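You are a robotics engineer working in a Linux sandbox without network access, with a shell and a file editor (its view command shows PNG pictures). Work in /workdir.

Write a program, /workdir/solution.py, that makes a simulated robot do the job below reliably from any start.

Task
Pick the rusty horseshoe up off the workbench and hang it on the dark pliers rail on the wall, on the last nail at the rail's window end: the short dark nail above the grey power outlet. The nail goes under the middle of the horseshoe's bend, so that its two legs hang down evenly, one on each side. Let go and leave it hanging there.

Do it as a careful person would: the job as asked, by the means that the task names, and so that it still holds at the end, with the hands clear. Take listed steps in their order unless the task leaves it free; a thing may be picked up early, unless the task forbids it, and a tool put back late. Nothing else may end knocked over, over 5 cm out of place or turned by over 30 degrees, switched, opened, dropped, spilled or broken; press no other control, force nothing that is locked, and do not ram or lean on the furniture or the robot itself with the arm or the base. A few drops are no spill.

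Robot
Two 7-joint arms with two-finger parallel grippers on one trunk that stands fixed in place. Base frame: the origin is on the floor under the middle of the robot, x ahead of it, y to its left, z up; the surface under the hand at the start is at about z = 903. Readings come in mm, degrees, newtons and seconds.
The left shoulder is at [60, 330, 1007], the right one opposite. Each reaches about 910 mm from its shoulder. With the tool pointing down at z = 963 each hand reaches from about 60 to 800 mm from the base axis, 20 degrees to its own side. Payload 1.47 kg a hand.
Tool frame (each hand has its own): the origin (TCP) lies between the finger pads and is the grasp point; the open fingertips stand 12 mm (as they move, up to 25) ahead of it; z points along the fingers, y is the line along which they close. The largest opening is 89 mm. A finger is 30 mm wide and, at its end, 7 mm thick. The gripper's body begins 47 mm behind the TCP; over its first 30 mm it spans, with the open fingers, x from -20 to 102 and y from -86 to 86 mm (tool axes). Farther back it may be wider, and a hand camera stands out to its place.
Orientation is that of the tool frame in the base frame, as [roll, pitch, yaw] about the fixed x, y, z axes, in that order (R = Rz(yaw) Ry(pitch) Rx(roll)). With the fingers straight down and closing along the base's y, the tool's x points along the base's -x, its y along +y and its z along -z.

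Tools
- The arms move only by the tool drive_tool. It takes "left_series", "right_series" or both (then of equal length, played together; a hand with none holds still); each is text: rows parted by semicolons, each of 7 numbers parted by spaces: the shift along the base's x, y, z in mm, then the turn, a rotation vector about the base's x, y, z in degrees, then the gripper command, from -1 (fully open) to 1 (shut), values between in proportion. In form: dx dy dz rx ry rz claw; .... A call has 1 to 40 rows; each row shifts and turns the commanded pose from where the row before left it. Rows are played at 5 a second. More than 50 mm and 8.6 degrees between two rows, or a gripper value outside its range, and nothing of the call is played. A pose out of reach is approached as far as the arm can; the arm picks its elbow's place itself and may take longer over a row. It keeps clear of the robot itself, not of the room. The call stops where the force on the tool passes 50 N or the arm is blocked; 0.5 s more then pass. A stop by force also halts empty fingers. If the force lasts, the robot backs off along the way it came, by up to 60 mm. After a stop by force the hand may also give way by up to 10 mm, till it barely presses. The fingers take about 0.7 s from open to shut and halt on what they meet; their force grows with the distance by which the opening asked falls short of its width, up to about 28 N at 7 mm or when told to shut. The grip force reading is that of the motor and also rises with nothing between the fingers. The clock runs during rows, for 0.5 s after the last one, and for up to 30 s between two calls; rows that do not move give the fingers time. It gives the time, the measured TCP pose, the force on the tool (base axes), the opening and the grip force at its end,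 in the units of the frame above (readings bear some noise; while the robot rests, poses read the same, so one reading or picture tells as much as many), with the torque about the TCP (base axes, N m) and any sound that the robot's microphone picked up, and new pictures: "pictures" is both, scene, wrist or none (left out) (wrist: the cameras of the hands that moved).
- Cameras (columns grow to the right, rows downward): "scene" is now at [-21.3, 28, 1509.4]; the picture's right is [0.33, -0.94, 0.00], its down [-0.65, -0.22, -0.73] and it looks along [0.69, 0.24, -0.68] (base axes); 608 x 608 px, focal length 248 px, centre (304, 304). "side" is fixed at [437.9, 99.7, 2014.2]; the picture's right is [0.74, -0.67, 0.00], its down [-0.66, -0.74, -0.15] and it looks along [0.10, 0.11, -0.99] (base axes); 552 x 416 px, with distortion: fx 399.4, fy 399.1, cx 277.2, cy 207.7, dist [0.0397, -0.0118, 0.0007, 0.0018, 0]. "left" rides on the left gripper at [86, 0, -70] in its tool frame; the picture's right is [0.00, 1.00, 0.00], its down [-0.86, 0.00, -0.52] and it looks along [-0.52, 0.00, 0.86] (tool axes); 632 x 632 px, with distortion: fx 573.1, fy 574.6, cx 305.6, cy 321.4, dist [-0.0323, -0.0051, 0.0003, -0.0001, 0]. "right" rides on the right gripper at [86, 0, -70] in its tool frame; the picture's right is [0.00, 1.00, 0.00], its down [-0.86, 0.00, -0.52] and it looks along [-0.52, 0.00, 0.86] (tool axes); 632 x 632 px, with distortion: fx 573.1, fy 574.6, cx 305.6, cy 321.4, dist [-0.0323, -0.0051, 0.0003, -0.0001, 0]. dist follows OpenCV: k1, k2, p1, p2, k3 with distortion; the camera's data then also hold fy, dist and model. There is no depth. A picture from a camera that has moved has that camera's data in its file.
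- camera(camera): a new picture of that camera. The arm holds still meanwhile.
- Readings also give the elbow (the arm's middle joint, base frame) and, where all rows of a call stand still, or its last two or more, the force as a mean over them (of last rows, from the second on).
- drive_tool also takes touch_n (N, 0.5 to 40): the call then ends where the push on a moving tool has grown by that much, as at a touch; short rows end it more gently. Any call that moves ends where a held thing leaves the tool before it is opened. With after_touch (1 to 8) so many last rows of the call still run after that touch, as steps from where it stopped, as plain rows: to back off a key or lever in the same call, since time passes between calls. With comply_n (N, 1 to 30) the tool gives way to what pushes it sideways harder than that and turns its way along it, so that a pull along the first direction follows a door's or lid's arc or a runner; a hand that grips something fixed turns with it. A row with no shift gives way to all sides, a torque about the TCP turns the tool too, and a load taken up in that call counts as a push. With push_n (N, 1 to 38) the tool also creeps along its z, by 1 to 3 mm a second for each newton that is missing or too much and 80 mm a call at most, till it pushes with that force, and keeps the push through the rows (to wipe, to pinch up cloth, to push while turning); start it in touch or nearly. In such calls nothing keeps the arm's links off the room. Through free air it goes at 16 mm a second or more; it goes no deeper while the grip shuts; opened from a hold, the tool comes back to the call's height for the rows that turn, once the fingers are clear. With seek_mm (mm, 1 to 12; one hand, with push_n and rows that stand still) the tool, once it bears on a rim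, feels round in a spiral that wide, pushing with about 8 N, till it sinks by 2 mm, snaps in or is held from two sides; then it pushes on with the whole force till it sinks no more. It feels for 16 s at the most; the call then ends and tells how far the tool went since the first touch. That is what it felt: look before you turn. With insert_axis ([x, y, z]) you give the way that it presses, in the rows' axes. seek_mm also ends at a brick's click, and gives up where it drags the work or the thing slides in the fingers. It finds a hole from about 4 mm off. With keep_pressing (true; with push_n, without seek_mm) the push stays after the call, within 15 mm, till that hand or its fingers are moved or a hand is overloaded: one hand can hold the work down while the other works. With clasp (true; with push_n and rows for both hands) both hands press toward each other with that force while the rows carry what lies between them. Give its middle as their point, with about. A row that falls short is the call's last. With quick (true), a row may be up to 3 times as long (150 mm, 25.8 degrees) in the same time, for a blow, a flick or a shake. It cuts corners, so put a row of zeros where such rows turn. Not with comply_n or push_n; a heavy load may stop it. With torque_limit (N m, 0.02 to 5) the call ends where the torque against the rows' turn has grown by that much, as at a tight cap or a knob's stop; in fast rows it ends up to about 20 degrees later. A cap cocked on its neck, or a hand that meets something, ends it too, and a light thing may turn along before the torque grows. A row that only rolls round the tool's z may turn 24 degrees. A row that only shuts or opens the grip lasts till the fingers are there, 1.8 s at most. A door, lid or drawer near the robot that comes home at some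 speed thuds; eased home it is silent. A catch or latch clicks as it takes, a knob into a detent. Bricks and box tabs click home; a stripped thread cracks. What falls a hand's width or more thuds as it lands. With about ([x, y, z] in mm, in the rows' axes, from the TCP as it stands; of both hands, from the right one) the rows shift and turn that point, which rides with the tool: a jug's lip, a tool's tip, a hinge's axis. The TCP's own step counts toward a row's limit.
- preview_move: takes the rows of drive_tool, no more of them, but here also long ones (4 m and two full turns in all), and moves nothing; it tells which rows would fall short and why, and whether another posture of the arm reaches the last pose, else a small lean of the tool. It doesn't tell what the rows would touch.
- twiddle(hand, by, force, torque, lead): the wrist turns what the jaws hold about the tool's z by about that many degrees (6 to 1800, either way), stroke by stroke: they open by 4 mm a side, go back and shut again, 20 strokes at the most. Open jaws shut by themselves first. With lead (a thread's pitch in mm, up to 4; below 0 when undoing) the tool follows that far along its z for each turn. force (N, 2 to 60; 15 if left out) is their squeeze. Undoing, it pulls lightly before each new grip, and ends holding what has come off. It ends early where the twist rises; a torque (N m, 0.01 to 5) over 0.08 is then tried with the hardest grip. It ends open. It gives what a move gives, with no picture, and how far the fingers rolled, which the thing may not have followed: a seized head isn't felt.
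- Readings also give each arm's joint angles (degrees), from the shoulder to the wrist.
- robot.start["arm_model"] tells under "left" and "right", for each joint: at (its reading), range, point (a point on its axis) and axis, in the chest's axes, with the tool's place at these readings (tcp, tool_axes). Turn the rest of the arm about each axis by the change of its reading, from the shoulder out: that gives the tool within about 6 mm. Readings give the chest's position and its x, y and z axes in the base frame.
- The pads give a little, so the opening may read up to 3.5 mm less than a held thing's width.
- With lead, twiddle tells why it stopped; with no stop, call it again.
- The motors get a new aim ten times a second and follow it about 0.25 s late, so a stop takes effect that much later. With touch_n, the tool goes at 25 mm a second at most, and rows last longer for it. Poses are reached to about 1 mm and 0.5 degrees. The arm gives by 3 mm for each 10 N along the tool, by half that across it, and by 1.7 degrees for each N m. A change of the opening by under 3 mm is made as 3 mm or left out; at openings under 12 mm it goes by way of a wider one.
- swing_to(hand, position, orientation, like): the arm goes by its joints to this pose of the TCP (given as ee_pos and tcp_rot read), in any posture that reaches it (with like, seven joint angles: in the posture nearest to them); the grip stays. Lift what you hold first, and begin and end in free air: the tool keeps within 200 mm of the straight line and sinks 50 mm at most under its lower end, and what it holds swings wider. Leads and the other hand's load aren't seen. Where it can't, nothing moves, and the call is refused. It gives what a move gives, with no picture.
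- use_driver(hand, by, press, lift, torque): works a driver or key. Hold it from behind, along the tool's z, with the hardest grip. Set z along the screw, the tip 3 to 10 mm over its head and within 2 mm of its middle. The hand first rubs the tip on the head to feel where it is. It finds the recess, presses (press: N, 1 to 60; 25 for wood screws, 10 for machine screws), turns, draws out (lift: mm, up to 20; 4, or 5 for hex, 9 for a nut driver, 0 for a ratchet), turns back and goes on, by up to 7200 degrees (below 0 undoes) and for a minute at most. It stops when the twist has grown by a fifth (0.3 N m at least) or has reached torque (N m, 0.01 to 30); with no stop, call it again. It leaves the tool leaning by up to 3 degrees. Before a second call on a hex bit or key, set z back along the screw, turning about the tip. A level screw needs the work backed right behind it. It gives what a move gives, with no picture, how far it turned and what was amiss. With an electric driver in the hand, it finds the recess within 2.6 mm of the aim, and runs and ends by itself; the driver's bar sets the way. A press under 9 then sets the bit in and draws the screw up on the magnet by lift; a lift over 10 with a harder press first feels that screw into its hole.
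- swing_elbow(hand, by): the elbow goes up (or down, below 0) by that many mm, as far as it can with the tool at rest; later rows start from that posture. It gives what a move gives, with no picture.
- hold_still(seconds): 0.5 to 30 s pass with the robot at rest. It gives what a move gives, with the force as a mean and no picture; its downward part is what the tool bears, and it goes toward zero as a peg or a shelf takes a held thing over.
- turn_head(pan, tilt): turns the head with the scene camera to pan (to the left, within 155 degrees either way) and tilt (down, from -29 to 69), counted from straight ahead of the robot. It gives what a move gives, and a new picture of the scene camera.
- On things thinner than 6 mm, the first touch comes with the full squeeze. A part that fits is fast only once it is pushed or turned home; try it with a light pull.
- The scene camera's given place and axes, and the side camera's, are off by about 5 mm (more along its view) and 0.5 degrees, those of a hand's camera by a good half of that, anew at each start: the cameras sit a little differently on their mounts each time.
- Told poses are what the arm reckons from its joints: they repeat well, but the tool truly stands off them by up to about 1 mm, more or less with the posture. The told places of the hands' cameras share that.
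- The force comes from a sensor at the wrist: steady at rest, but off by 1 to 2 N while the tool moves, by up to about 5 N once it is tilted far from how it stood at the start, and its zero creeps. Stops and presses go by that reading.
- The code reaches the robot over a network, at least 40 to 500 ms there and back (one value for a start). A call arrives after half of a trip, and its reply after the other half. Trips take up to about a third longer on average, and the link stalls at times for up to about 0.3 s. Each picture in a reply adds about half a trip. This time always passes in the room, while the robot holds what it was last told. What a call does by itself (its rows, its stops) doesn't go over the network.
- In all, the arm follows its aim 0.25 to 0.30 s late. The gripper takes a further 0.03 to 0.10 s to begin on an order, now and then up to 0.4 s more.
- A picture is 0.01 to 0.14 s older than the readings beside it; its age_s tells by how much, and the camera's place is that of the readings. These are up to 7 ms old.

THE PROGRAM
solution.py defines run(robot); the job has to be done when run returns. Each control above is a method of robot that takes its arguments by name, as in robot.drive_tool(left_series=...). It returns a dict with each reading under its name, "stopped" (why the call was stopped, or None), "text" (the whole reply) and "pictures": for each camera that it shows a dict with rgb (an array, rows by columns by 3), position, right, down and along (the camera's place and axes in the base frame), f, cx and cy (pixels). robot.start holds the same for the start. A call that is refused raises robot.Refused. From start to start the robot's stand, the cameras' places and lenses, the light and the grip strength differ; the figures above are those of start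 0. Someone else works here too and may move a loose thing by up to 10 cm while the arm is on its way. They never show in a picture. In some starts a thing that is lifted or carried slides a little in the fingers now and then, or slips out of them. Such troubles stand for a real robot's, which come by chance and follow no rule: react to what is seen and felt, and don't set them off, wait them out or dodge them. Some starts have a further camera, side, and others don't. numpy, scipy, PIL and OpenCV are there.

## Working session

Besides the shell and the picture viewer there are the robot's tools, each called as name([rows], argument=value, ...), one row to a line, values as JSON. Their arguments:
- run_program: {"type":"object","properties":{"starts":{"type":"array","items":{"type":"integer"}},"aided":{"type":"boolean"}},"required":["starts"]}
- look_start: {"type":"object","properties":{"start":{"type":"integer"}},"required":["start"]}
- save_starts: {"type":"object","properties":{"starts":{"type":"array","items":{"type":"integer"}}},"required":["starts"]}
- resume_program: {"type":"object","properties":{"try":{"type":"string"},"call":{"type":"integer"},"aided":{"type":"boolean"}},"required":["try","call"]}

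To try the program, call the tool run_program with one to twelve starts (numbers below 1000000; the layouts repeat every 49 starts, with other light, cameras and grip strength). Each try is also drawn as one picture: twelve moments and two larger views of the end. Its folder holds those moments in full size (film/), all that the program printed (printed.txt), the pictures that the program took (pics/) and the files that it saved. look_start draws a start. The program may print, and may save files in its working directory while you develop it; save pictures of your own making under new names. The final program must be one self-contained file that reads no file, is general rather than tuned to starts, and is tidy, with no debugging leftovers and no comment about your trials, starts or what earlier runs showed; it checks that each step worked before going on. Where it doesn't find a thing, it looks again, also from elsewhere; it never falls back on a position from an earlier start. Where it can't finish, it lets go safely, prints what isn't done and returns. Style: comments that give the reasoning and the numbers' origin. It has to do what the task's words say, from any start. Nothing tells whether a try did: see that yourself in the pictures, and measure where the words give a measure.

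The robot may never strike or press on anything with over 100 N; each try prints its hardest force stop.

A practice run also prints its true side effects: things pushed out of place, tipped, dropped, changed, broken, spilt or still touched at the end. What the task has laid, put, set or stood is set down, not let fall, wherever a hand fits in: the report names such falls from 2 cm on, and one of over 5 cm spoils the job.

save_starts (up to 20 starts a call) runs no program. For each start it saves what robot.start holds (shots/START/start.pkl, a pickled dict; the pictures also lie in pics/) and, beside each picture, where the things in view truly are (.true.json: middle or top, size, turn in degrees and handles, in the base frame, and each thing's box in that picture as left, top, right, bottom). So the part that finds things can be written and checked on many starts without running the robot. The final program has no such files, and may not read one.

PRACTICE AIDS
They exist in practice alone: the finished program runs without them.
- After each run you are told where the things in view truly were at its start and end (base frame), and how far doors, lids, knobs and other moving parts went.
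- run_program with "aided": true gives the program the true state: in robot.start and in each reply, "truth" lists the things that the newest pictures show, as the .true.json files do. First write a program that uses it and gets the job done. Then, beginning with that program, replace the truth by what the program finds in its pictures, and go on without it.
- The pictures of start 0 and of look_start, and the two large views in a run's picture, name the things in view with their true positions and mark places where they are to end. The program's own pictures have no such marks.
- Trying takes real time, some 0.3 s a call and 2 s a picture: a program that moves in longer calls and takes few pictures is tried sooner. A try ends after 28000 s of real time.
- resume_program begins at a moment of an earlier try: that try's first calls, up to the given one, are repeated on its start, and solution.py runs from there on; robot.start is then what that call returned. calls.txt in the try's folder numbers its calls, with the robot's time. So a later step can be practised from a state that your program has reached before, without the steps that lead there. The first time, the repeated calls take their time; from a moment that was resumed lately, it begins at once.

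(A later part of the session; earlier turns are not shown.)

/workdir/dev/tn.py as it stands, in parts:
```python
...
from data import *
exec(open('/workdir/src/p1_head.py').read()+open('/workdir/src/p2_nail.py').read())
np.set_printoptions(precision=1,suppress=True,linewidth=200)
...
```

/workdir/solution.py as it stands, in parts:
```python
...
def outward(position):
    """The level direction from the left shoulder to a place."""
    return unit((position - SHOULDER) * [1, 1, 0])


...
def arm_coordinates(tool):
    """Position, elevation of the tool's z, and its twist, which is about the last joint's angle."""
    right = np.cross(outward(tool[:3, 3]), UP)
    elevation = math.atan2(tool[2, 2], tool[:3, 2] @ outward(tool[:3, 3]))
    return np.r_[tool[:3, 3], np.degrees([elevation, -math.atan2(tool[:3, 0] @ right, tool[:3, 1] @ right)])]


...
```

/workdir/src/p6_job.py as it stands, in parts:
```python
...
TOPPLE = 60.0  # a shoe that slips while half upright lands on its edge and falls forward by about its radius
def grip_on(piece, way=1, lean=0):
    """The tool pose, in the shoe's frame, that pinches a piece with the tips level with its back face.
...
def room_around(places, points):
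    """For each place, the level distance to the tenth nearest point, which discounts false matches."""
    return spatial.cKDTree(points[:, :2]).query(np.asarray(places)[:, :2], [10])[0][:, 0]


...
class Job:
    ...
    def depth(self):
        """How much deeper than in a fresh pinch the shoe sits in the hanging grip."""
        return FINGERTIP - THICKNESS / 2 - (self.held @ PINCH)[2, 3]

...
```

```bash
cd /workdir && cat src/p6_job.py
```

```text
# ---------------------------------------------------------------------------------------------
# Grips

STRADDLE = BAND_WIDTH + 16.0  # the opening that passes the band with 8 mm to spare on each side
TOPPLE = 60.0  # a shoe that slips while half upright lands on its edge and falls forward by about its radius


def grip_on(piece, way=1, lean=0):
    """The tool pose, in the shoe's frame, that pinches a piece with the tips level with its back face.

    A leaning tool reaches farther; it pinches with the pads' corner on the side away from the camera.
    """
    along = way * PIECE_WAYS[piece]
    tips = pose(PIECE_MIDDLES[piece] - UP * THICKNESS / 2, np.c_[along, np.cross(-UP, along), -UP])
    return tips @ turned([0, lean, 0]) @ pose([-PAD_EDGES[0, 0, 0] if lean else 0, 0, -FINGERTIP])


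def rolled(tool, angle):
    """The pose that leans sideways, about the fingertips."""
    return tool @ pose([0, 0, FINGERTIP]) @ turned([angle, 0, 0]) @ pose([0, 0, -FINGERTIP])


# The upright piece on the left. Fingers there pass under the rail, however deep the shoe sits in them.
HANGING_PIECE = 1
HANGING_GRIP = grip_on(HANGING_PIECE)
PINCH = HANGING_GRIP @ pose([0, 0, FINGERTIP - THICKNESS / 2])  # the middle of that piece, with the tool's axes
# How far the tool points above level with the upright shoe. At the nail more would lean it against the lamp.
CARRYING_PITCH, HANGING_PITCH = 7.0, 3.0
# Any of these will do to shift the shoe to a better place; the best balanced come first.
SHIFTING_GRIPS = [grip_on(piece, way, lean) for lean in (0, 30, 45) for piece, way in (
    (3, 1), (3, -1), (4, 1), (4, -1), (2, 1), (2, -1), (5, 1), (5, -1), (1, 1), (6, -1))]


def tipping(flat):
    """Tool poses that tip the shoe upright, from a pose that holds it flat in the hanging grip.

    Its middle stays over its own place as long as the arm allows, so that is where a slip leaves it.
    """
    middle = inverse(HANGING_GRIP)[:3, 3]
    poses = [moved(flat, 25 * UP)]
    # Each elevation has a rise that lets the shoe swing under and keeps the wrist over the things
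    # about, and a least reach, under which the elbow would fold shut (from the arm's model).
    for elevation, rise, least in ((-70, 70, 270), (-50, 120, 290), (-30, 170, 335), (-10, 215, 385),
                                   (CARRYING_PITCH, 215, 390)):
        angles = [elevation, arm_coordinates(flat)[4]]
        shift = (flat - arm_pose(np.r_[flat[:3, 3], angles]))[:3, :3] @ middle
        poses.append(arm_pose(np.r_[within_reach(flat[:3, 3] + shift, least, np.inf, flat[2, 3] + rise), angles]))
    return poses


def obstructed(tool, points):
    """Whether the gripper would meet some of the points on its way along its z to this pose."""
    x, y, z = apply(inverse(tool), points).T
    ends = (abs(x) < 17) & (abs(y) < STRADDLE / 2 + 9) & (z < FINGERTIP)
    knuckles = (abs(x) < 22) & (abs(y) < STRADDLE / 2 + 35) & (z < FINGERTIP - 17)
    body = (x > -45) & (x < 112) & (abs(y) < 94) & (z < -39)  # as described, with 8 mm to spare
    return np.count_nonzero(ends | knuckles | body) > 15  # a few may be false matches


def off_the_shoe(points, shoe):
    """The points that aren't on the shoe's band."""
    middle_line = np.linspace(BAND[:-1], BAND[1:], 8).reshape(-1, 3)
    gaps = (apply(inverse(shoe), points)[:, None] - middle_line) * [1, 1, 0.8]
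    return points[np.linalg.norm(gaps, axis=2).min(1, initial=np.inf) > BAND_WIDTH / 2 + 6]


def room_around(places, points):
    """For each place, the level distance to the tenth nearest point, which discounts false matches."""
    return spatial.cKDTree(points[:, :2]).query(np.asarray(places)[:, :2], [10])[0][:, 0]


# ---------------------------------------------------------------------------------------------
# The job

def close_ups(frame, eyes):
    """Level tool poses with the camera at these places of a wall frame, looking down and to the left."""
    return [frame @ pose(eye, grip_on(2)[:3, :3]) @ pose(-CAMERA_AT) for eye in eyes]


def locate_nail(hand):
    """A wall frame at the head of the last nail, at that end of the rail which is over the outlet."""
    for y in hand.pose[1, 3] + np.array([0, -150, 150, -300, 300]):
        # The camera lies on its side, so that the rail runs between the fingers and not behind them.
        places = [aimed_camera([430, y, z], [1430, y, z - 150], [0, 1, 0]) for z in (1330, 1220)]
        hand.travel(places[0])
        overview = [hand.picture()] + hand.pictures_from(places[1:])
        views = [hand.view(picture) for picture in overview]
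        for wall in rail_ends(find_bolts(views)):
            outlet = outlet_under(views, wall)
            if outlet is None or abs(outlet) > 70:
                continue
            wall = wall @ pose([outlet, 0, 0])
            # From above and from the window's side the head stands out against plain wood.
            places = close_ups(wall, [(20, 60, 172), (57, 95, 162), (97, 60, 157)])
            in_front = moved(places[0], 150 * wall[:3, 2])
            hand.travel(in_front)
            close = hand.pictures_from(places)
            hand.move(in_front)
            hand.mount_error = find_mount_error(overview + close)
            head = find_nail_head([hand.view(picture) for picture in close], wall)
            if head is not None:
                return wall @ pose(head)
    raise GiveUp("the nail over the outlet wasn't found")


def over_bench(spot):
    """The tool pose that looks at a spot of the bench from 370 mm up, which shows 400 mm square."""
    return aimed_camera(within_reach(spot, 330, 560, BENCH_Z + 370), [spot[0], spot[1], BENCH_Z], -outward(spot))


def seen_again(views, shoe):
    shoe = best_fit(views, [shoe])
    if shoe is None:
        raise Setback("the shoe is no longer where it was")
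    return shoe


class Job:
    """The shoe's way from the bench to the nail, and what is known about it so far."""

    # The head stands 22 mm out from the rail's bolts. With the shoe's middle 8 mm behind it, its front
    # face is well past the head and its back is still clear of the lamp beside the nail.
    BEHIND_HEAD = 8.0
    RAISE = 13.0  # held this much higher, the bend clears the head by 10 mm and the fingers stay under the rail

    def __init__(self, hand, nail):
        self.hand, self.nail = hand, nail
        self.grip = None  # the grip that the shoe was last taken in
        self.held = None  # the shoe's pose in the tool frame, while it is in the fingers
        self.last_place = None  # where the shoe was last seen or felt
        self.first_place = None  # where it was first seen
        self.lay_at = None  # its pose when it was last taken from the bench
        self.clutter = None  # points on the things round that place
        self.blocked = []  # tool poses at which the fingers didn't get round the band
        self.among_things = False  # whether the hand has left the free air over the bench

    def attempt(self):
        """Go on from wherever the shoe is. True once it is seen to hang well."""
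        self.withdraw()
        if self.last_place is not None and apply(inverse(self.nail), self.last_place)[2] < 80:
            shoe = self.look_at_nail()
            if shoe is not None:
                if self.hangs_well(shoe):
                    return True
                print("The horseshoe hangs askew; setting it right.")
                self.take_from_nail(shoe)
                self.hang()
                return False
            self.withdraw()
        shoe, points = self.search_bench()
        grip = self.choose_grip(shoe, points)
        self.take_from_bench(shoe, grip)
        if grip is HANGING_GRIP:  # in any other grip it is put in a better place as the hand withdraws
            self.stand_up()
            self.carry_to_nail()
            self.hang()
        return False

    # Finding and taking the shoe

    def search_bench(self):
        """The shoe's pose, and points on the things round it."""
        hand = self.hand
        spots = [apply(self.nail, [across, 0, out]) for out in (500, 290, 80) for across in (0, 250, -250)]
        if self.last_place is not None:
            spots = sorted(spots + [self.last_place], key=lambda spot: math.dist(spot[:2], self.last_place[:2]))
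        for spot in spots:
            hand.travel(over_bench(spot))
            view = hand.view()
            shoe = best_fit([view], shoe_guesses(view))
            if shoe is None:
                continue
            # Three views in an L give its tilt, and the depth of edges that run any way.
            corner = over_bench(shoe[:3, 3] + 60 * outward(shoe[:3, 3]))
            right, down = 55 * CAMERA_AXES[:2]
            views = hand.views_from([corner @ pose(-right), corner, corner @ pose(down)])
            shoe = best_fit(views, [shoe] + shoe_guesses(views[1]))
            if shoe is None:
                continue
            points = np.r_[edge_points(views[1], views[0]), edge_points(views[1], views[2])]
            points = off_the_shoe(points[points[:, 2] > BENCH_Z + 12], shoe)  # lower ones may be mere marks
            self.last_place = shoe[:3, 3]
            if self.first_place is None:
                self.first_place, self.clutter = shoe[:3, 3], points
            return shoe, points
        raise GiveUp("the horseshoe wasn't found within reach")

    def choose_grip(self, shoe, points):
        """The grip for hanging if there is room and reach for it, else one to shift the shoe with."""
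        # A plain wall shows no edges. Take it to stand out as far as the outlet, 40 mm behind the head.
        heights = np.arange(BENCH_Z + 60 - self.nail[2, 3], 0, 5)
        points = np.r_[points, plane_grid(self.nail, np.arange(-500, 500, 5), heights, -40).reshape(-1, 3)]
        for grip in [HANGING_GRIP] + SHIFTING_GRIPS:
            tool = shoe @ grip
            if (all(max(apart(tool, other)) > 10 for other in self.blocked)
                    and not obstructed(tool, points) and self.can_work_at(tool)):
                return grip
        raise GiveUp("the horseshoe lies where the fingers can't get at it")

    def can_work_at(self, tool):
        """Whether the arm gets down to a pose on the bench and up again, with a little to spare."""
        return abs(arm_coordinates(tool)[4]) < 165 and self.hand.reaches(
            *route(self.hand.aim, drawn_back(tool, 110)), moved(tool, 10 * outward(tool[:3, 3])), moved(tool, 40 * UP))

    def take_from_bench(self, shoe, grip):
        """Come down in stages, each with a look in case the shoe has been moved, and pinch it."""
        hand = self.hand
        self.among_things = True
        hand.move(*route(hand.aim, drawn_back(shoe @ grip, 110)))
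        far = hand.view()
        shoe = seen_again([far], shoe)
        hand.open_to(STRADDLE)
        hand.move(drawn_back(shoe @ grip, 40))
        near = hand.view()
        self.lay_at = seen_again([far, near], seen_again([near], shoe))
        self.close_on(self.lay_at, grip)

    def close_on(self, shoe, grip):
        """Feel forward till the tips meet the bench or are just past the band, and pinch it."""
        hand, tool = self.hand, shoe @ grip
        hand.move(drawn_back(tool, -3), speed=GENTLE, guarded=True)
        if apply(inverse(tool), hand.pose[:3, 3])[2] > -3:
            hand.open_to(0)
            pinched = best_fit([hand.view()], [shoe], ON_BENCH) if self.pads_on_band() else None
            if pinched is not None:
                self.grip, self.held = grip, inverse(hand.pose) @ pinched
                return
        self.blocked.append(tool)
        raise Setback("the fingers didn't get round the band")

    def pads_on_band(self):
        return abs(self.hand.opening - BAND_WIDTH) < 2

    def depth(self):
        """How much deeper than in a fresh pinch the shoe sits in the hanging grip."""
        return FINGERTIP - THICKNESS / 2 - (self.held @ PINCH)[2, 3]

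    def measure_hold(self):
        """See anew how the shoe sits in the hanging grip. True if it is square between the pads."""
        if not self.pads_on_band():  # if it is there at all, it has slid in behind the pads, to the gripper's body
            self.held = pose([0, 0, -FINGERTIP - 47]) @ inverse(HANGING_GRIP)
            return False
        view = self.hand.view()
        # It may have slid anywhere along the pads. The steps are finer than the chamfers' lines are
        # apart, or the fit could settle on the wrong one.
        guesses = [drawn_back(view.tool, depth) @ inverse(HANGING_GRIP) for depth in np.arange(-6, 33, 1.5)]
        shoe = best_fit([view], guesses, IN_FINGERS, PINCH)
        if shoe is None:
            return False
        self.held = inverse(view.tool) @ shoe
        return self.depth() < 32 and -self.held[2, 2] > math.cos(math.radians(8))

    # Hanging it

    def stand_up(self):
        """Tip the shoe upright before it is carried anywhere.

        Lying flat, it is held only by friction on 4 mm of its sides. Upright, under a tool that
        points a little upward, its band lies on the inner finger and its weight keeps it there.
        """
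        self.hand.move(*tipping(self.hand.aim))
        # From 2 mm out on, the tips begin to lose the flat between the band's chamfers.
        if not self.measure_hold() or self.depth() < -2:
            raise Setback("the shoe has slid too far in the fingers to be carried")

    def holding_at(self, above, out, pitch=HANGING_PITCH):
        """The tool pose that holds the shoe this far above and in front of its place on the nail.

        The shoe is upright, or leans as much as it takes for the tool to point up by `pitch`. Its
        right side is turned 2 degrees off the wall, which gives the lamp back what the lean takes.
        """
        seat = self.nail @ pose([0, above, out - self.BEHIND_HEAD]) @ turned([0, -2, 0])
        tool = pose(-SEAT) @ inverse(self.held)
        lean = max(pitch - math.degrees(math.asin(tool[1, 2])), 0)
        return seat @ turned([lean, 0, 0]) @ tool

    def off_nail(self):
        """How far the held shoe is to the right of, above and in front of its place on the nail."""
        return apply(inverse(self.nail) @ self.hand.pose @ self.held, SEAT) + [0, 0, self.BEHIND_HEAD]

    def carry_to_nail(self):
        hand = self.hand
        on_the_way = arm_coordinates(self.holding_at(self.RAISE, 190, CARRYING_PITCH))
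        hand.move(*route(hand.aim, arm_pose(on_the_way), bow=20 * UP),
                  self.holding_at(self.RAISE, 35 + self.depth(), CARRYING_PITCH))

    def hang(self):
        """Pass the bend over the nail's head and lower it.

        Let go only when the shoe is felt to bear on something, and seen to be at the nail's very place.
        """
        hand = self.hand
        for _ in range(4):
            if not self.measure_hold():
                break
            way_in = [self.holding_at(self.RAISE, out) for out in (np.clip(self.off_nail()[2], 0, 20), 0)]
            if not hand.move(*way_in, speed=GENTLE, guarded=True):
                hand.move(drawn_back(hand.aim, 1.5))  # so that it doesn't rub on the way down
            raised = hand.aim
            touched = not hand.move(moved(raised, -(self.RAISE + 8) * UP), speed=GENTLE, guarded=True)
            if touched and self.measure_hold() and self.at_nail():
                self.let_go(moved(hand.aim, -6 * UP))  # the band rested on the inner finger, which sinks away
                return
            hand.move(raised, speed=GENTLE)
        hand.move(drawn_back(hand.aim, 30), speed=GENTLE, guarded=True)
        raise Setback("the shoe wasn't felt and seen to rest on the nail")

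    def at_nail(self):
        across, above, out = self.off_nail()
        return abs(across) < 4 and abs(above) < 6 and out < 3

    def look_at_nail(self):
        """The shoe's pose if it is on the nail, by whatever part of its band."""
        places = close_ups(self.nail, [(40, 45, 170), (95, 70, 160)])
        self.hand.travel(moved(places[0], 150 * self.nail[:3, 2]))
        self.among_things = True
        seated = self.nail @ pose(-SEAT - [0, 0, self.BEHIND_HEAD])
        guesses = [seated @ turned(angle * UP) for angle in range(-72, 73, 12)]
        return best_fit(self.hand.views_from(places), guesses)

    def hangs_well(self, shoe):
        shoe = inverse(self.nail) @ shoe
        across, above, out = apply(shoe, SEAT)
        # A nail 3 mm off the middle turns the shoe by 4.5 degrees, and its legs' ends differ by 6 mm.
        uneven = math.degrees(math.atan2(shoe[0, 1], shoe[1, 1]))
        behind_head = out < -2.5  # by half its thickness, less what the pictures may be off
        return abs(across) < 3 and abs(uneven) < 4.5 and abs(above) < 6 and behind_head

    def take_from_nail(self, shoe):
        self.hand.open_to(STRADDLE)
        self.hand.move(drawn_back(shoe @ HANGING_GRIP, 40), speed=SLOW)
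        self.close_on(shoe, HANGING_GRIP)

    # Letting go and getting clear

    def let_go(self, free):
        """Open the fingers, move them to a pose where they no longer touch the shoe, and draw them out."""
        hand = self.hand
        self.last_place, self.held = (hand.pose @ self.held)[:3, 3], None
        hand.open_to(STRADDLE - 2)
        hand.move(free, drawn_back(free, 75), speed=SLOW)

    def lay_down(self):
        """Lay the held shoe on the bench.

        Where it has slid up the fingers, their tips would keep it off the bench. The tool then leans
        till the shoe's far side, 120 mm off, comes down with them.
        """
        hand = self.hand
        hand.move(self.cleared(CARRYING_Z))
        depth = self.depth() if self.grip is HANGING_GRIP else 0
        lean = math.atan2(1.3 * depth, 120) if depth > 8 else 0  # with a third more for the shoe's own slant
        # The lower finger needs room to open.
        grip = moved(rolled(self.grip, math.degrees(lean)), (STRADDLE / 2 + 13) * math.sin(lean) * UP)
        tool = self.good_place(grip) @ grip
        if arm_coordinates(hand.aim)[3] > -20 and not lean:  # upright at the very tips: flat only at the last
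            way = tipping(tool)[::-1]
            hand.move(*route(hand.aim, way[0]), *way[1:])
        else:
            hand.move(*route(hand.aim, moved(tool, 110 * UP)))
            hand.move(moved(tool, (25 + 120 * math.sin(lean)) * UP), speed=SLOW)
        hand.move(moved(tool, -4 * UP), speed=GENTLE, guarded=True)
        self.let_go(rolled(hand.aim, -math.degrees(lean)))

    def good_place(self, grip):
        """A clear place near the shoe's first, to lay it in this grip and then take it for hanging."""
        # Only spots farther from the robot are sure to be on the bench.
        spots = plane_grid(pose(self.first_place), np.arange(0, 81, 20), np.arange(-60, 61, 20)).reshape(-1, 3)
        room = np.minimum(room_around(spots, self.clutter), room_around(spots + TOPPLE * outward(spots), self.clutter))
        for x, y, _ in spots[np.argsort(-room.clip(max=SHOE_RADIUS + 30), kind="stable")]:
            places = [pose([x, y, BENCH_Z + THICKNESS / 2]) @ turned(angle * UP) for angle in range(0, 360, 15)]
            # Taken at a twist of about -70 degrees, it comes to hang under the fingers as it is tipped.
            for place in sorted(places, key=lambda place: abs(arm_coordinates(place @ HANGING_GRIP)[4] + 70)):
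                laying, taking = place @ grip, place @ HANGING_GRIP
                if (abs(arm_coordinates(taking)[4]) < 150 and not obstructed(taking, self.clutter)
                        and not obstructed(laying, self.clutter) and self.can_work_at(laying)):
                    return place
        return self.lay_at  # back where it was taken from

    def cleared(self, height):
        """The present aim, taken up to a height and drawn in from the wall without a turn."""
        position = self.hand.aim[:3, 3]
        return pose(within_reach(position, 330, 500, max(height, position[2])), self.hand.aim[:3, :3])

    def withdraw(self):
        """Bring the hand back to the free air, open. A shoe that it still holds is laid on the bench first."""
        hand = self.hand
        if not self.among_things:
            return
        if self.held is not None:
            hand.open_to(0)  # after a loss the fingers need a moment to tell
            self.last_place = (hand.pose @ self.held)[:3, 3]
            if hand.opening > 3:
                self.lay_down()
            self.held = None
        if hand.claw == 1 and hand.opening > 3:  # shut on something that isn't the band
            hand.open_to(hand.opening + 12)
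        with contextlib.suppress(OutOfReach):  # as far as the arm gets is far enough
            hand.move(drawn_back(hand.aim, 30), speed=SLOW)
            hand.move(self.cleared(FREE_AIR_Z))
        hand.open_to(FULL_OPENING)
        self.among_things = False


def run(robot):
    job = None
    try:
        idle = Hand(robot, "right")  # it waits before its own shoulder, out of the left arm's way
        idle.move(pose([300, -280, idle.pose[2, 3]], idle.pose[:3, :3]))
        hand = Hand(robot, "left")
        job = Job(hand, locate_nail(hand))
        for _ in range(25):
            try:
                if job.attempt():
                    print("The horseshoe hangs evenly on the nail.")
                    break
            except (Setback, robot.Refused) as setback:
                print(f"Setback: {setback}.")
        else:
            raise GiveUp("too many setbacks")
    except (GiveUp, Setback, robot.Refused) as reason:
        print(f"Not done: the horseshoe isn't seen to hang evenly on the nail: {reason}.")
    if job is not None:
        try:
            job.withdraw()
        except (Setback, robot.Refused) as reason:
            print(f"The hand couldn't get clear: {reason}.")
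```

```bash
cd /workdir && cp -r src dev/src_v4 && python3 - <<'EOF'
import re
p='src/p6_job.py'
s=open(p).read()
def sub(a,b):
    global s
    assert s.count(a)==1,(a,s.count(a))
    s=s.replace(a,b)
sub('''SHIFTING_GRIPS = [grip_on(piece, way, lean) for lean in (0, 30, 45) for piece, way in (
    (3, 1), (3, -1), (4, 1), (4, -1), (2, 1), (2, -1), (5, 1), (5, -1), (1, 1), (6, -1))]''',
'''SHIFTING_GRIPS = [grip_on(piece, way, lean) for pieces in ((3, 4, 2, 5), (1, 6, 0, 7)) for lean in (0, 30, 45)
                  for piece in pieces for way in (1, -1)]''')
sub("for depth in np.arange(-6, 33, 1.5)]","for depth in np.arange(-6, 42, 1.5)]")
sub("return self.depth() < 32 and","return self.depth() < 28 and")
sub("abs(above) < 6 and out < 3","abs(above) < 6 and out < 2")
sub('''        behind_head = out < -2.5  # by half its thickness, less what the pictures may be off
''','''        # Its front face has to be behind the head, or so far down that it can't be perched on the head's rim.
        behind_head = out < -6 or (out < -2.5 and above < 1.2)
''')
open(p,'w').write(s)
EOF
cat dev/fall.py; cat dev/trace.py; ls; ls runs 2>/dev/null | tail -5
```

```text
def tipping2(flat):
    middle = inverse(HANGING_GRIP)[:3, 3]
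    poses = [moved(flat, 15 * UP)]
    for elevation, rise in ((-70, 58), (-50, 93), (-30, 118), (-10, 160), (CARRYING_PITCH, 210)):
        angles = [elevation, arm_coordinates(flat)[4]]
        tool = arm_pose(np.r_[flat[:3, 3] + rise * UP, angles])
        tool = moved(tool, ((flat - tool)[:3, :3] @ middle) * [1, 1, 0])
        wrist = apply(arm_pose(np.r_[tool[:3, 3], elevation, 0]), [-88, 0, -243]) - SHOULDER
        poses.append(arm_pose(np.r_[tool[:3, 3] + unit(wrist) * max(158 - np.linalg.norm(wrist), 0), angles]))
    return poses

def run(robot):
    np.set_printoptions(precision=0, suppress=True, linewidth=200)
    idle = Hand(robot, "right"); idle.move(pose([300, -280, idle.pose[2, 3]], idle.pose[:3, :3]))
    hand = Hand(robot, 'left')
    job = Job(hand, locate_nail(hand))
    home = []
    todo = [(v, a) for a in (52, 60, 68, 56, 64, 74) for v in (1, 2)]
    last = None
    for _ in range(40):
        try:
            job.withdraw()
            shoe, points = job.search_bench()
            if not home:
                home.append(shoe); job.good_place = lambda grip: home[0] if job.can_work_at(home[0] @ grip) else Job.good_place(job, grip)
            if last:
                d = shoe[:3, 3] - last[1]; o = outward(last[1])
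                print(last[0], 'out %.0f left %.0f' % (d @ o, d @ np.cross(UP, o)), 'tilt %.0f' % math.degrees(math.acos(min(1, shoe[2, 2])))); last = None
            if not todo: break
            grip = job.choose_grip(shoe, points)
            job.take_from_bench(shoe, grip)
            if grip is HANGING_GRIP and apart(shoe, home[0])[0] < 22 and apart(shoe, home[0])[1] < 25:
                v, a = todo.pop(0)
                path = eased([hand.aim, *(tipping if v == 1 else tipping2)(hand.aim)], FAST)
                th = [arm_coordinates(p)[3] + 90 for p in path]
                k = next(i for i, t in enumerate(th) if t > a)
                rows = [np.r_[step_between(path[i - 1], path[i]), 1 if i < k else -1] for i in range(1, min(k + 3, len(path)))]
                r = robot.drive_tool(left_series="; ".join(" ".join(f"{x:.3f}" for x in row) for row in rows))
                hand._arrived(r, path[min(k + 2, len(path) - 1)]); hand.claw = -1; job.held = None
                last = ((v, round(th[k])), shoe[:3, 3])
        except (Setback, robot.Refused) as e:
            print('setback', e)


class _Traced:
    def __init__(s, r): s._r = r; s.Refused = r.Refused; s.start = r.start; s.n = 0; s.L=[]
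    def __getattr__(s, name):
        f = getattr(s._r, name)
        def g(**k):
            import sys, json
            s.n += 1
            fr = sys._getframe(1); names = []
            while fr: 
                if fr.f_code.co_name not in ('move','run','attempt','_inner','<module>','open_to','picture','view','pictures_from','views_from','<genexpr>','<listcomp>'): names.append(fr.f_code.co_name)
                if fr.f_code.co_name in ('attempt','run'): break
                fr = fr.f_back
            r = f(**k)
            e = dict(n=s.n, call=name, where='<'.join(names[:2]), t=r.get('time_s'), p=r.get('left_ee_pos'), rot=r.get('left_tcp_rot'), F=r.get('left_wrist_force'), op=r.get('left_opening'), q=r.get('left_joint angles'), stopped=r.get('stopped'),
                     h=next((t for t in r.get('truth') or [] if t['name'] == 'horseshoe'), None))
            if name=='camera': e['cam']=[float(x) for x in r['pictures'][k['camera']]['position']]
            s.L.append(e); json.dump(s.L, open('log.json', 'w'))
            return r
        return g
_inner = run
def run(robot):
    np.set_printoptions(precision=1, suppress=True, linewidth=200)
    mh = Job.measure_hold
    def check(self):
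        ok = mh(self); h = T.L[-1]['h'] if T.L and T.L[-1]['call'] == 'camera' else None
        err = self.held[:3, 3] - apply(inverse(self.hand.pose), h['centre']) if h else ''
        print(f'   [{T.n}] hold {"ok" if ok else "BAD"} op {self.hand.opening} d {self.depth():.1f} t {math.degrees(math.acos(min(1,-self.held[2,2]))):.0f}', self.off_nail() if self.off_nail()[2] < 25 else '', 'err', err)
        return ok
    Job.measure_hold = check
    ln = locate_nail
    def locate(hand):
        n = ln(hand); print(f'   [{T.n}] nail', n[:3, 3], 'q', np.round(hand.joints)); return n
    globals()['locate_nail'] = locate
    hw = Job.hangs_well
    def hangs(self, shoe):
        s = inverse(self.nail) @ shoe; print(f'   [{T.n}] hangs', apply(s, SEAT), round(math.degrees(math.atan2(s[0, 1], s[1, 1])), 1)); return hw(self, shoe)
    Job.hangs_well = hangs
    cg = Job.choose_grip
    def choose(self, shoe, points):
        print(f'   [{T.n}] shoe at', shoe[:3, 3], 'yaw', round(math.degrees(math.atan2(shoe[1, 1], shoe[0, 1]))), 'tilt', round(math.degrees(math.acos(min(1,shoe[2, 2])))), end=' ')
        g = cg(self, shoe, points); print('grip', 'hang' if g is HANGING_GRIP else [x is g for x in SHIFTING_GRIPS].index(True)); return g
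    Job.choose_grip = choose
    T = _Traced(robot)
    _inner(T)
dev
pics
runs
shots
solution.py
src
start0
030_start3
031_start23
032_start23
033_start18
033_start20
```

```bash
cd /workdir && python3 - <<'EOF'
def edit(p, pairs):
    s=open(p).read()
    for a,b in pairs:
        assert s.count(a)==1,(p,a,s.count(a))
        s=s.replace(a,b)
    open(p,'w').write(s)
edit('src/p6_job.py',[
('''TOPPLE = 60.0  # a shoe that slips while half upright lands on its edge and falls forward by about its radius
''',''),
('''        room = np.minimum(room_around(spots, self.clutter), room_around(spots + TOPPLE * outward(spots), self.clutter))
''','''        # A shoe that slips while half upright lands on its edge and falls forward by its half width.
        beyond = spots + 60 * outward(spots)
        room = np.minimum(room_around(spots, self.clutter), room_around(beyond, self.clutter))
'''),
('''        if arm_coordinates(hand.aim)[3] > -20 and not lean:  # upright at the very tips: flat only at the last
''','''        if arm_coordinates(hand.aim)[3] > -20 and not lean:  # it is safest upright, so it is tipped back last
'''),
('''        return self.depth() < 28 and -self.held[2, 2] > math.cos(math.radians(8))
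''','''        # Much deeper, it would leave the pads, and too little of it would be in view to place it by.
        return self.depth() < 28 and -self.held[2, 2] > math.cos(math.radians(8))
'''),
])
for f in ['p2_nail','p3_shoe','p4_room','p5_hand','p6_job']:
    s=open(f'src/{f}.py').read()
    open(f'src/{f}.py','w').write('\n\n'+s.strip('\n')+'\n')
s=open('src/p1_head.py').read(); open('src/p1_head.py','w').write(s.rstrip('\n')+'\n')
EOF
cat src/p*.py > solution.py; awk 'length>120{print FILENAME": "FNR": "length}' solution.py; python3 -m pyflakes solution.py 2>&1 | head; python3 -m pycodestyle --max-line-length=120 solution.py 2>&1 | head; grep -n -B3 -A1 '^# -----' solution.py | head -60; cat src/p*.py dev/trace.py > solution.py
```

```text
python3.13: No module named pyflakes
python3.13: No module named pycodestyle
56-    """The job can't be finished."""
57-
58-
59:# ---------------------------------------------------------------------------------------------
60-# Geometry
--
114-    return apply(frame, np.dstack([x, y, np.full(x.shape, z)]))
115-
116-
117:# ---------------------------------------------------------------------------------------------
118-# Pictures
--
229-    return cv2.warpAffine(image, shift, image.shape[1::-1], borderMode=cv2.BORDER_REPLICATE)
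230-
231-
232:# ---------------------------------------------------------------------------------------------
233-# Seeing the rail and the nail. A wall frame has x to the right, y up and z out of the wall.
--
325-    return head if score > 0.2 else None
326-
327-
328:# ---------------------------------------------------------------------------------------------
329-# Seeing the shoe
--
453-            for k, j, i in peaks(score, 0.15, (5, 9, 9))[:count]]
454-
455-
456:# ---------------------------------------------------------------------------------------------
457-# Seeing what else is on the bench
--
480-    return (first.eye + rays[rows, columns] * depth[:, None])[in_both]
481-
482-
483:# ---------------------------------------------------------------------------------------------
484-# Moving
--
630-        return [self.view(picture) for picture in self.pictures_from(targets)]
631-
632-
633:# ---------------------------------------------------------------------------------------------
634-# Grips
--
700-    return spatial.cKDTree(points[:, :2]).query(np.asarray(places)[:, :2], [10])[0][:, 0]
701-
702-
703:# ---------------------------------------------------------------------------------------------
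704-# The job
```

run_program(starts=[23], aided=true)

```text
start 23: the program ran to its end; ended at 168 s after 83 calls; force stops 0; side effects: none; picture: runs/034_start23/film.png
truly, at the start (base frame, mm): horseshoe middle [365.0, 148.0, 907.0], turned -90.0 degrees; pincers nail top [884.0, 200.0, 1215.0], turned -90.0 degrees; rivet box middle [344.0, -17.0, 922.0], turned -94.0 degrees; jar lid middle [558.0, -141.0, 999.0], turned -90.0 degrees; rubber glove middle [382.0, 350.0, 915.0]; flashlight button middle [534.0, 55.0, 953.0], slid to -0.0 (shut 0.0, open 3.0); jar middle [558.0, -141.0, 953.0], turned -90.0 degrees; flashlight middle [526.0, 22.0, 927.0], turned -104.0 degrees; jar lid middle [638.0, -66.0, 974.0], turned -90.0 degrees
truly, at the end (base frame, mm): horseshoe middle [880.0, 200.0, 1171.0], turned -150.0 degrees; pincers nail top [884.0, 200.0, 1215.0], turned -90.0 degrees; flashlight middle [526.0, 22.0, 927.0], turned -104.0 degrees; rubber glove middle [602.0, 379.0, 916.0]; rubber glove middle [381.0, 350.0, 915.0]; jar lid middle [638.0, -66.0, 974.0], turned -90.0 degrees; combination pliers middle [890.0, 357.0, 1175.0], turned 77.0 degrees; work lamp middle [912.0, 115.0, 1209.0], turned -90.0 degrees; wooden dowel middle [688.0, 396.0, 909.0], turned -94.0 degrees; purple pliers jaw middle [890.0, 377.0, 1170.0], turned to 0.0 degrees (shut 0.0, open 28.0); jar middle [638.0, -66.0, 940.0], turned -90.0 degrees; jar lid middle [558.0, -141.0, 999.0], turned -90.0 degrees; soccer ball middle [825.0, 411.0, 1001.0], turned -70.0 degrees; rivet box middle [344.0, -17.0, 922.0], turned -94.0 degrees; slip-joint pliers middle [890.0, 442.0, 1173.0], turned 77.0 degrees; started nail middle [556.0,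 -400.0, 969.0], slid to 0.0 (shut 0.0, open 22.0)
truly, parts that move: flashlight button slides from 0 (shut) to 3 (open) mm: -0 at the start, -0 to -0 on the way, -0 at the end; started nail slides from 0 (shut) to 22 (open) mm: 0 at the start, 0 to 0 on the way, 0 at the end; purple pliers jaw turns from 0 (shut) to 28 (open) degrees: 0 at the start, 0 to 0 on the way, 0 at the end; third grey pliers jaw turns from 0 (shut) to 28 (open) degrees: 0 at the start, 0 to 0 on the way, 0 at the end; second red pliers jaw turns from 0 (shut) to 28 (open) degrees: 0.2 at the start, 0.2 to 0.2 on the way, 0.2 at the end
   [15] nail [ 871.8  199.4 1215.2] q [ 31.  -1. -11. 133.  29. -46. -51.]
   [23] shoe at [365.9 145.3 908.8] yaw -90 tilt 2 grip hang
   [34] hold ok op 20.0 d -2.2 t 2  err [ 2.  -1.2 -0.9]
Setback: the shoe has slid too far in the fingers to be carried.
   [52] shoe at [382.9 147.1 908.6] yaw -105 tilt 1 grip hang
   [63] hold ok op 20.0 d 0.2 t 0  err [ 1.7 -1.5 -0.1]
   [65] hold ok op 20.0 d 5.6 t 1  err [1.4 0.8 0.1]
   [68] hold ok op 20.0 d 6.0 t 1 [ 0.9  0.1 -0.1] err [1.3 1.  0. ]
   [80] hangs [ 0.5  0.9 -7.6] -0.2
The horseshoe hangs evenly on the nail.
```

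```bash
cd /workdir && cat src/p*.py > solution.py && python3 -c "import ast;ast.parse(open('solution.py').read())" && wc -l solution.py && md5sum solution.py
```

```text
1062 solution.py
b8e8b2f144dfb165e594cf9d9d0f58f9  solution.py
```

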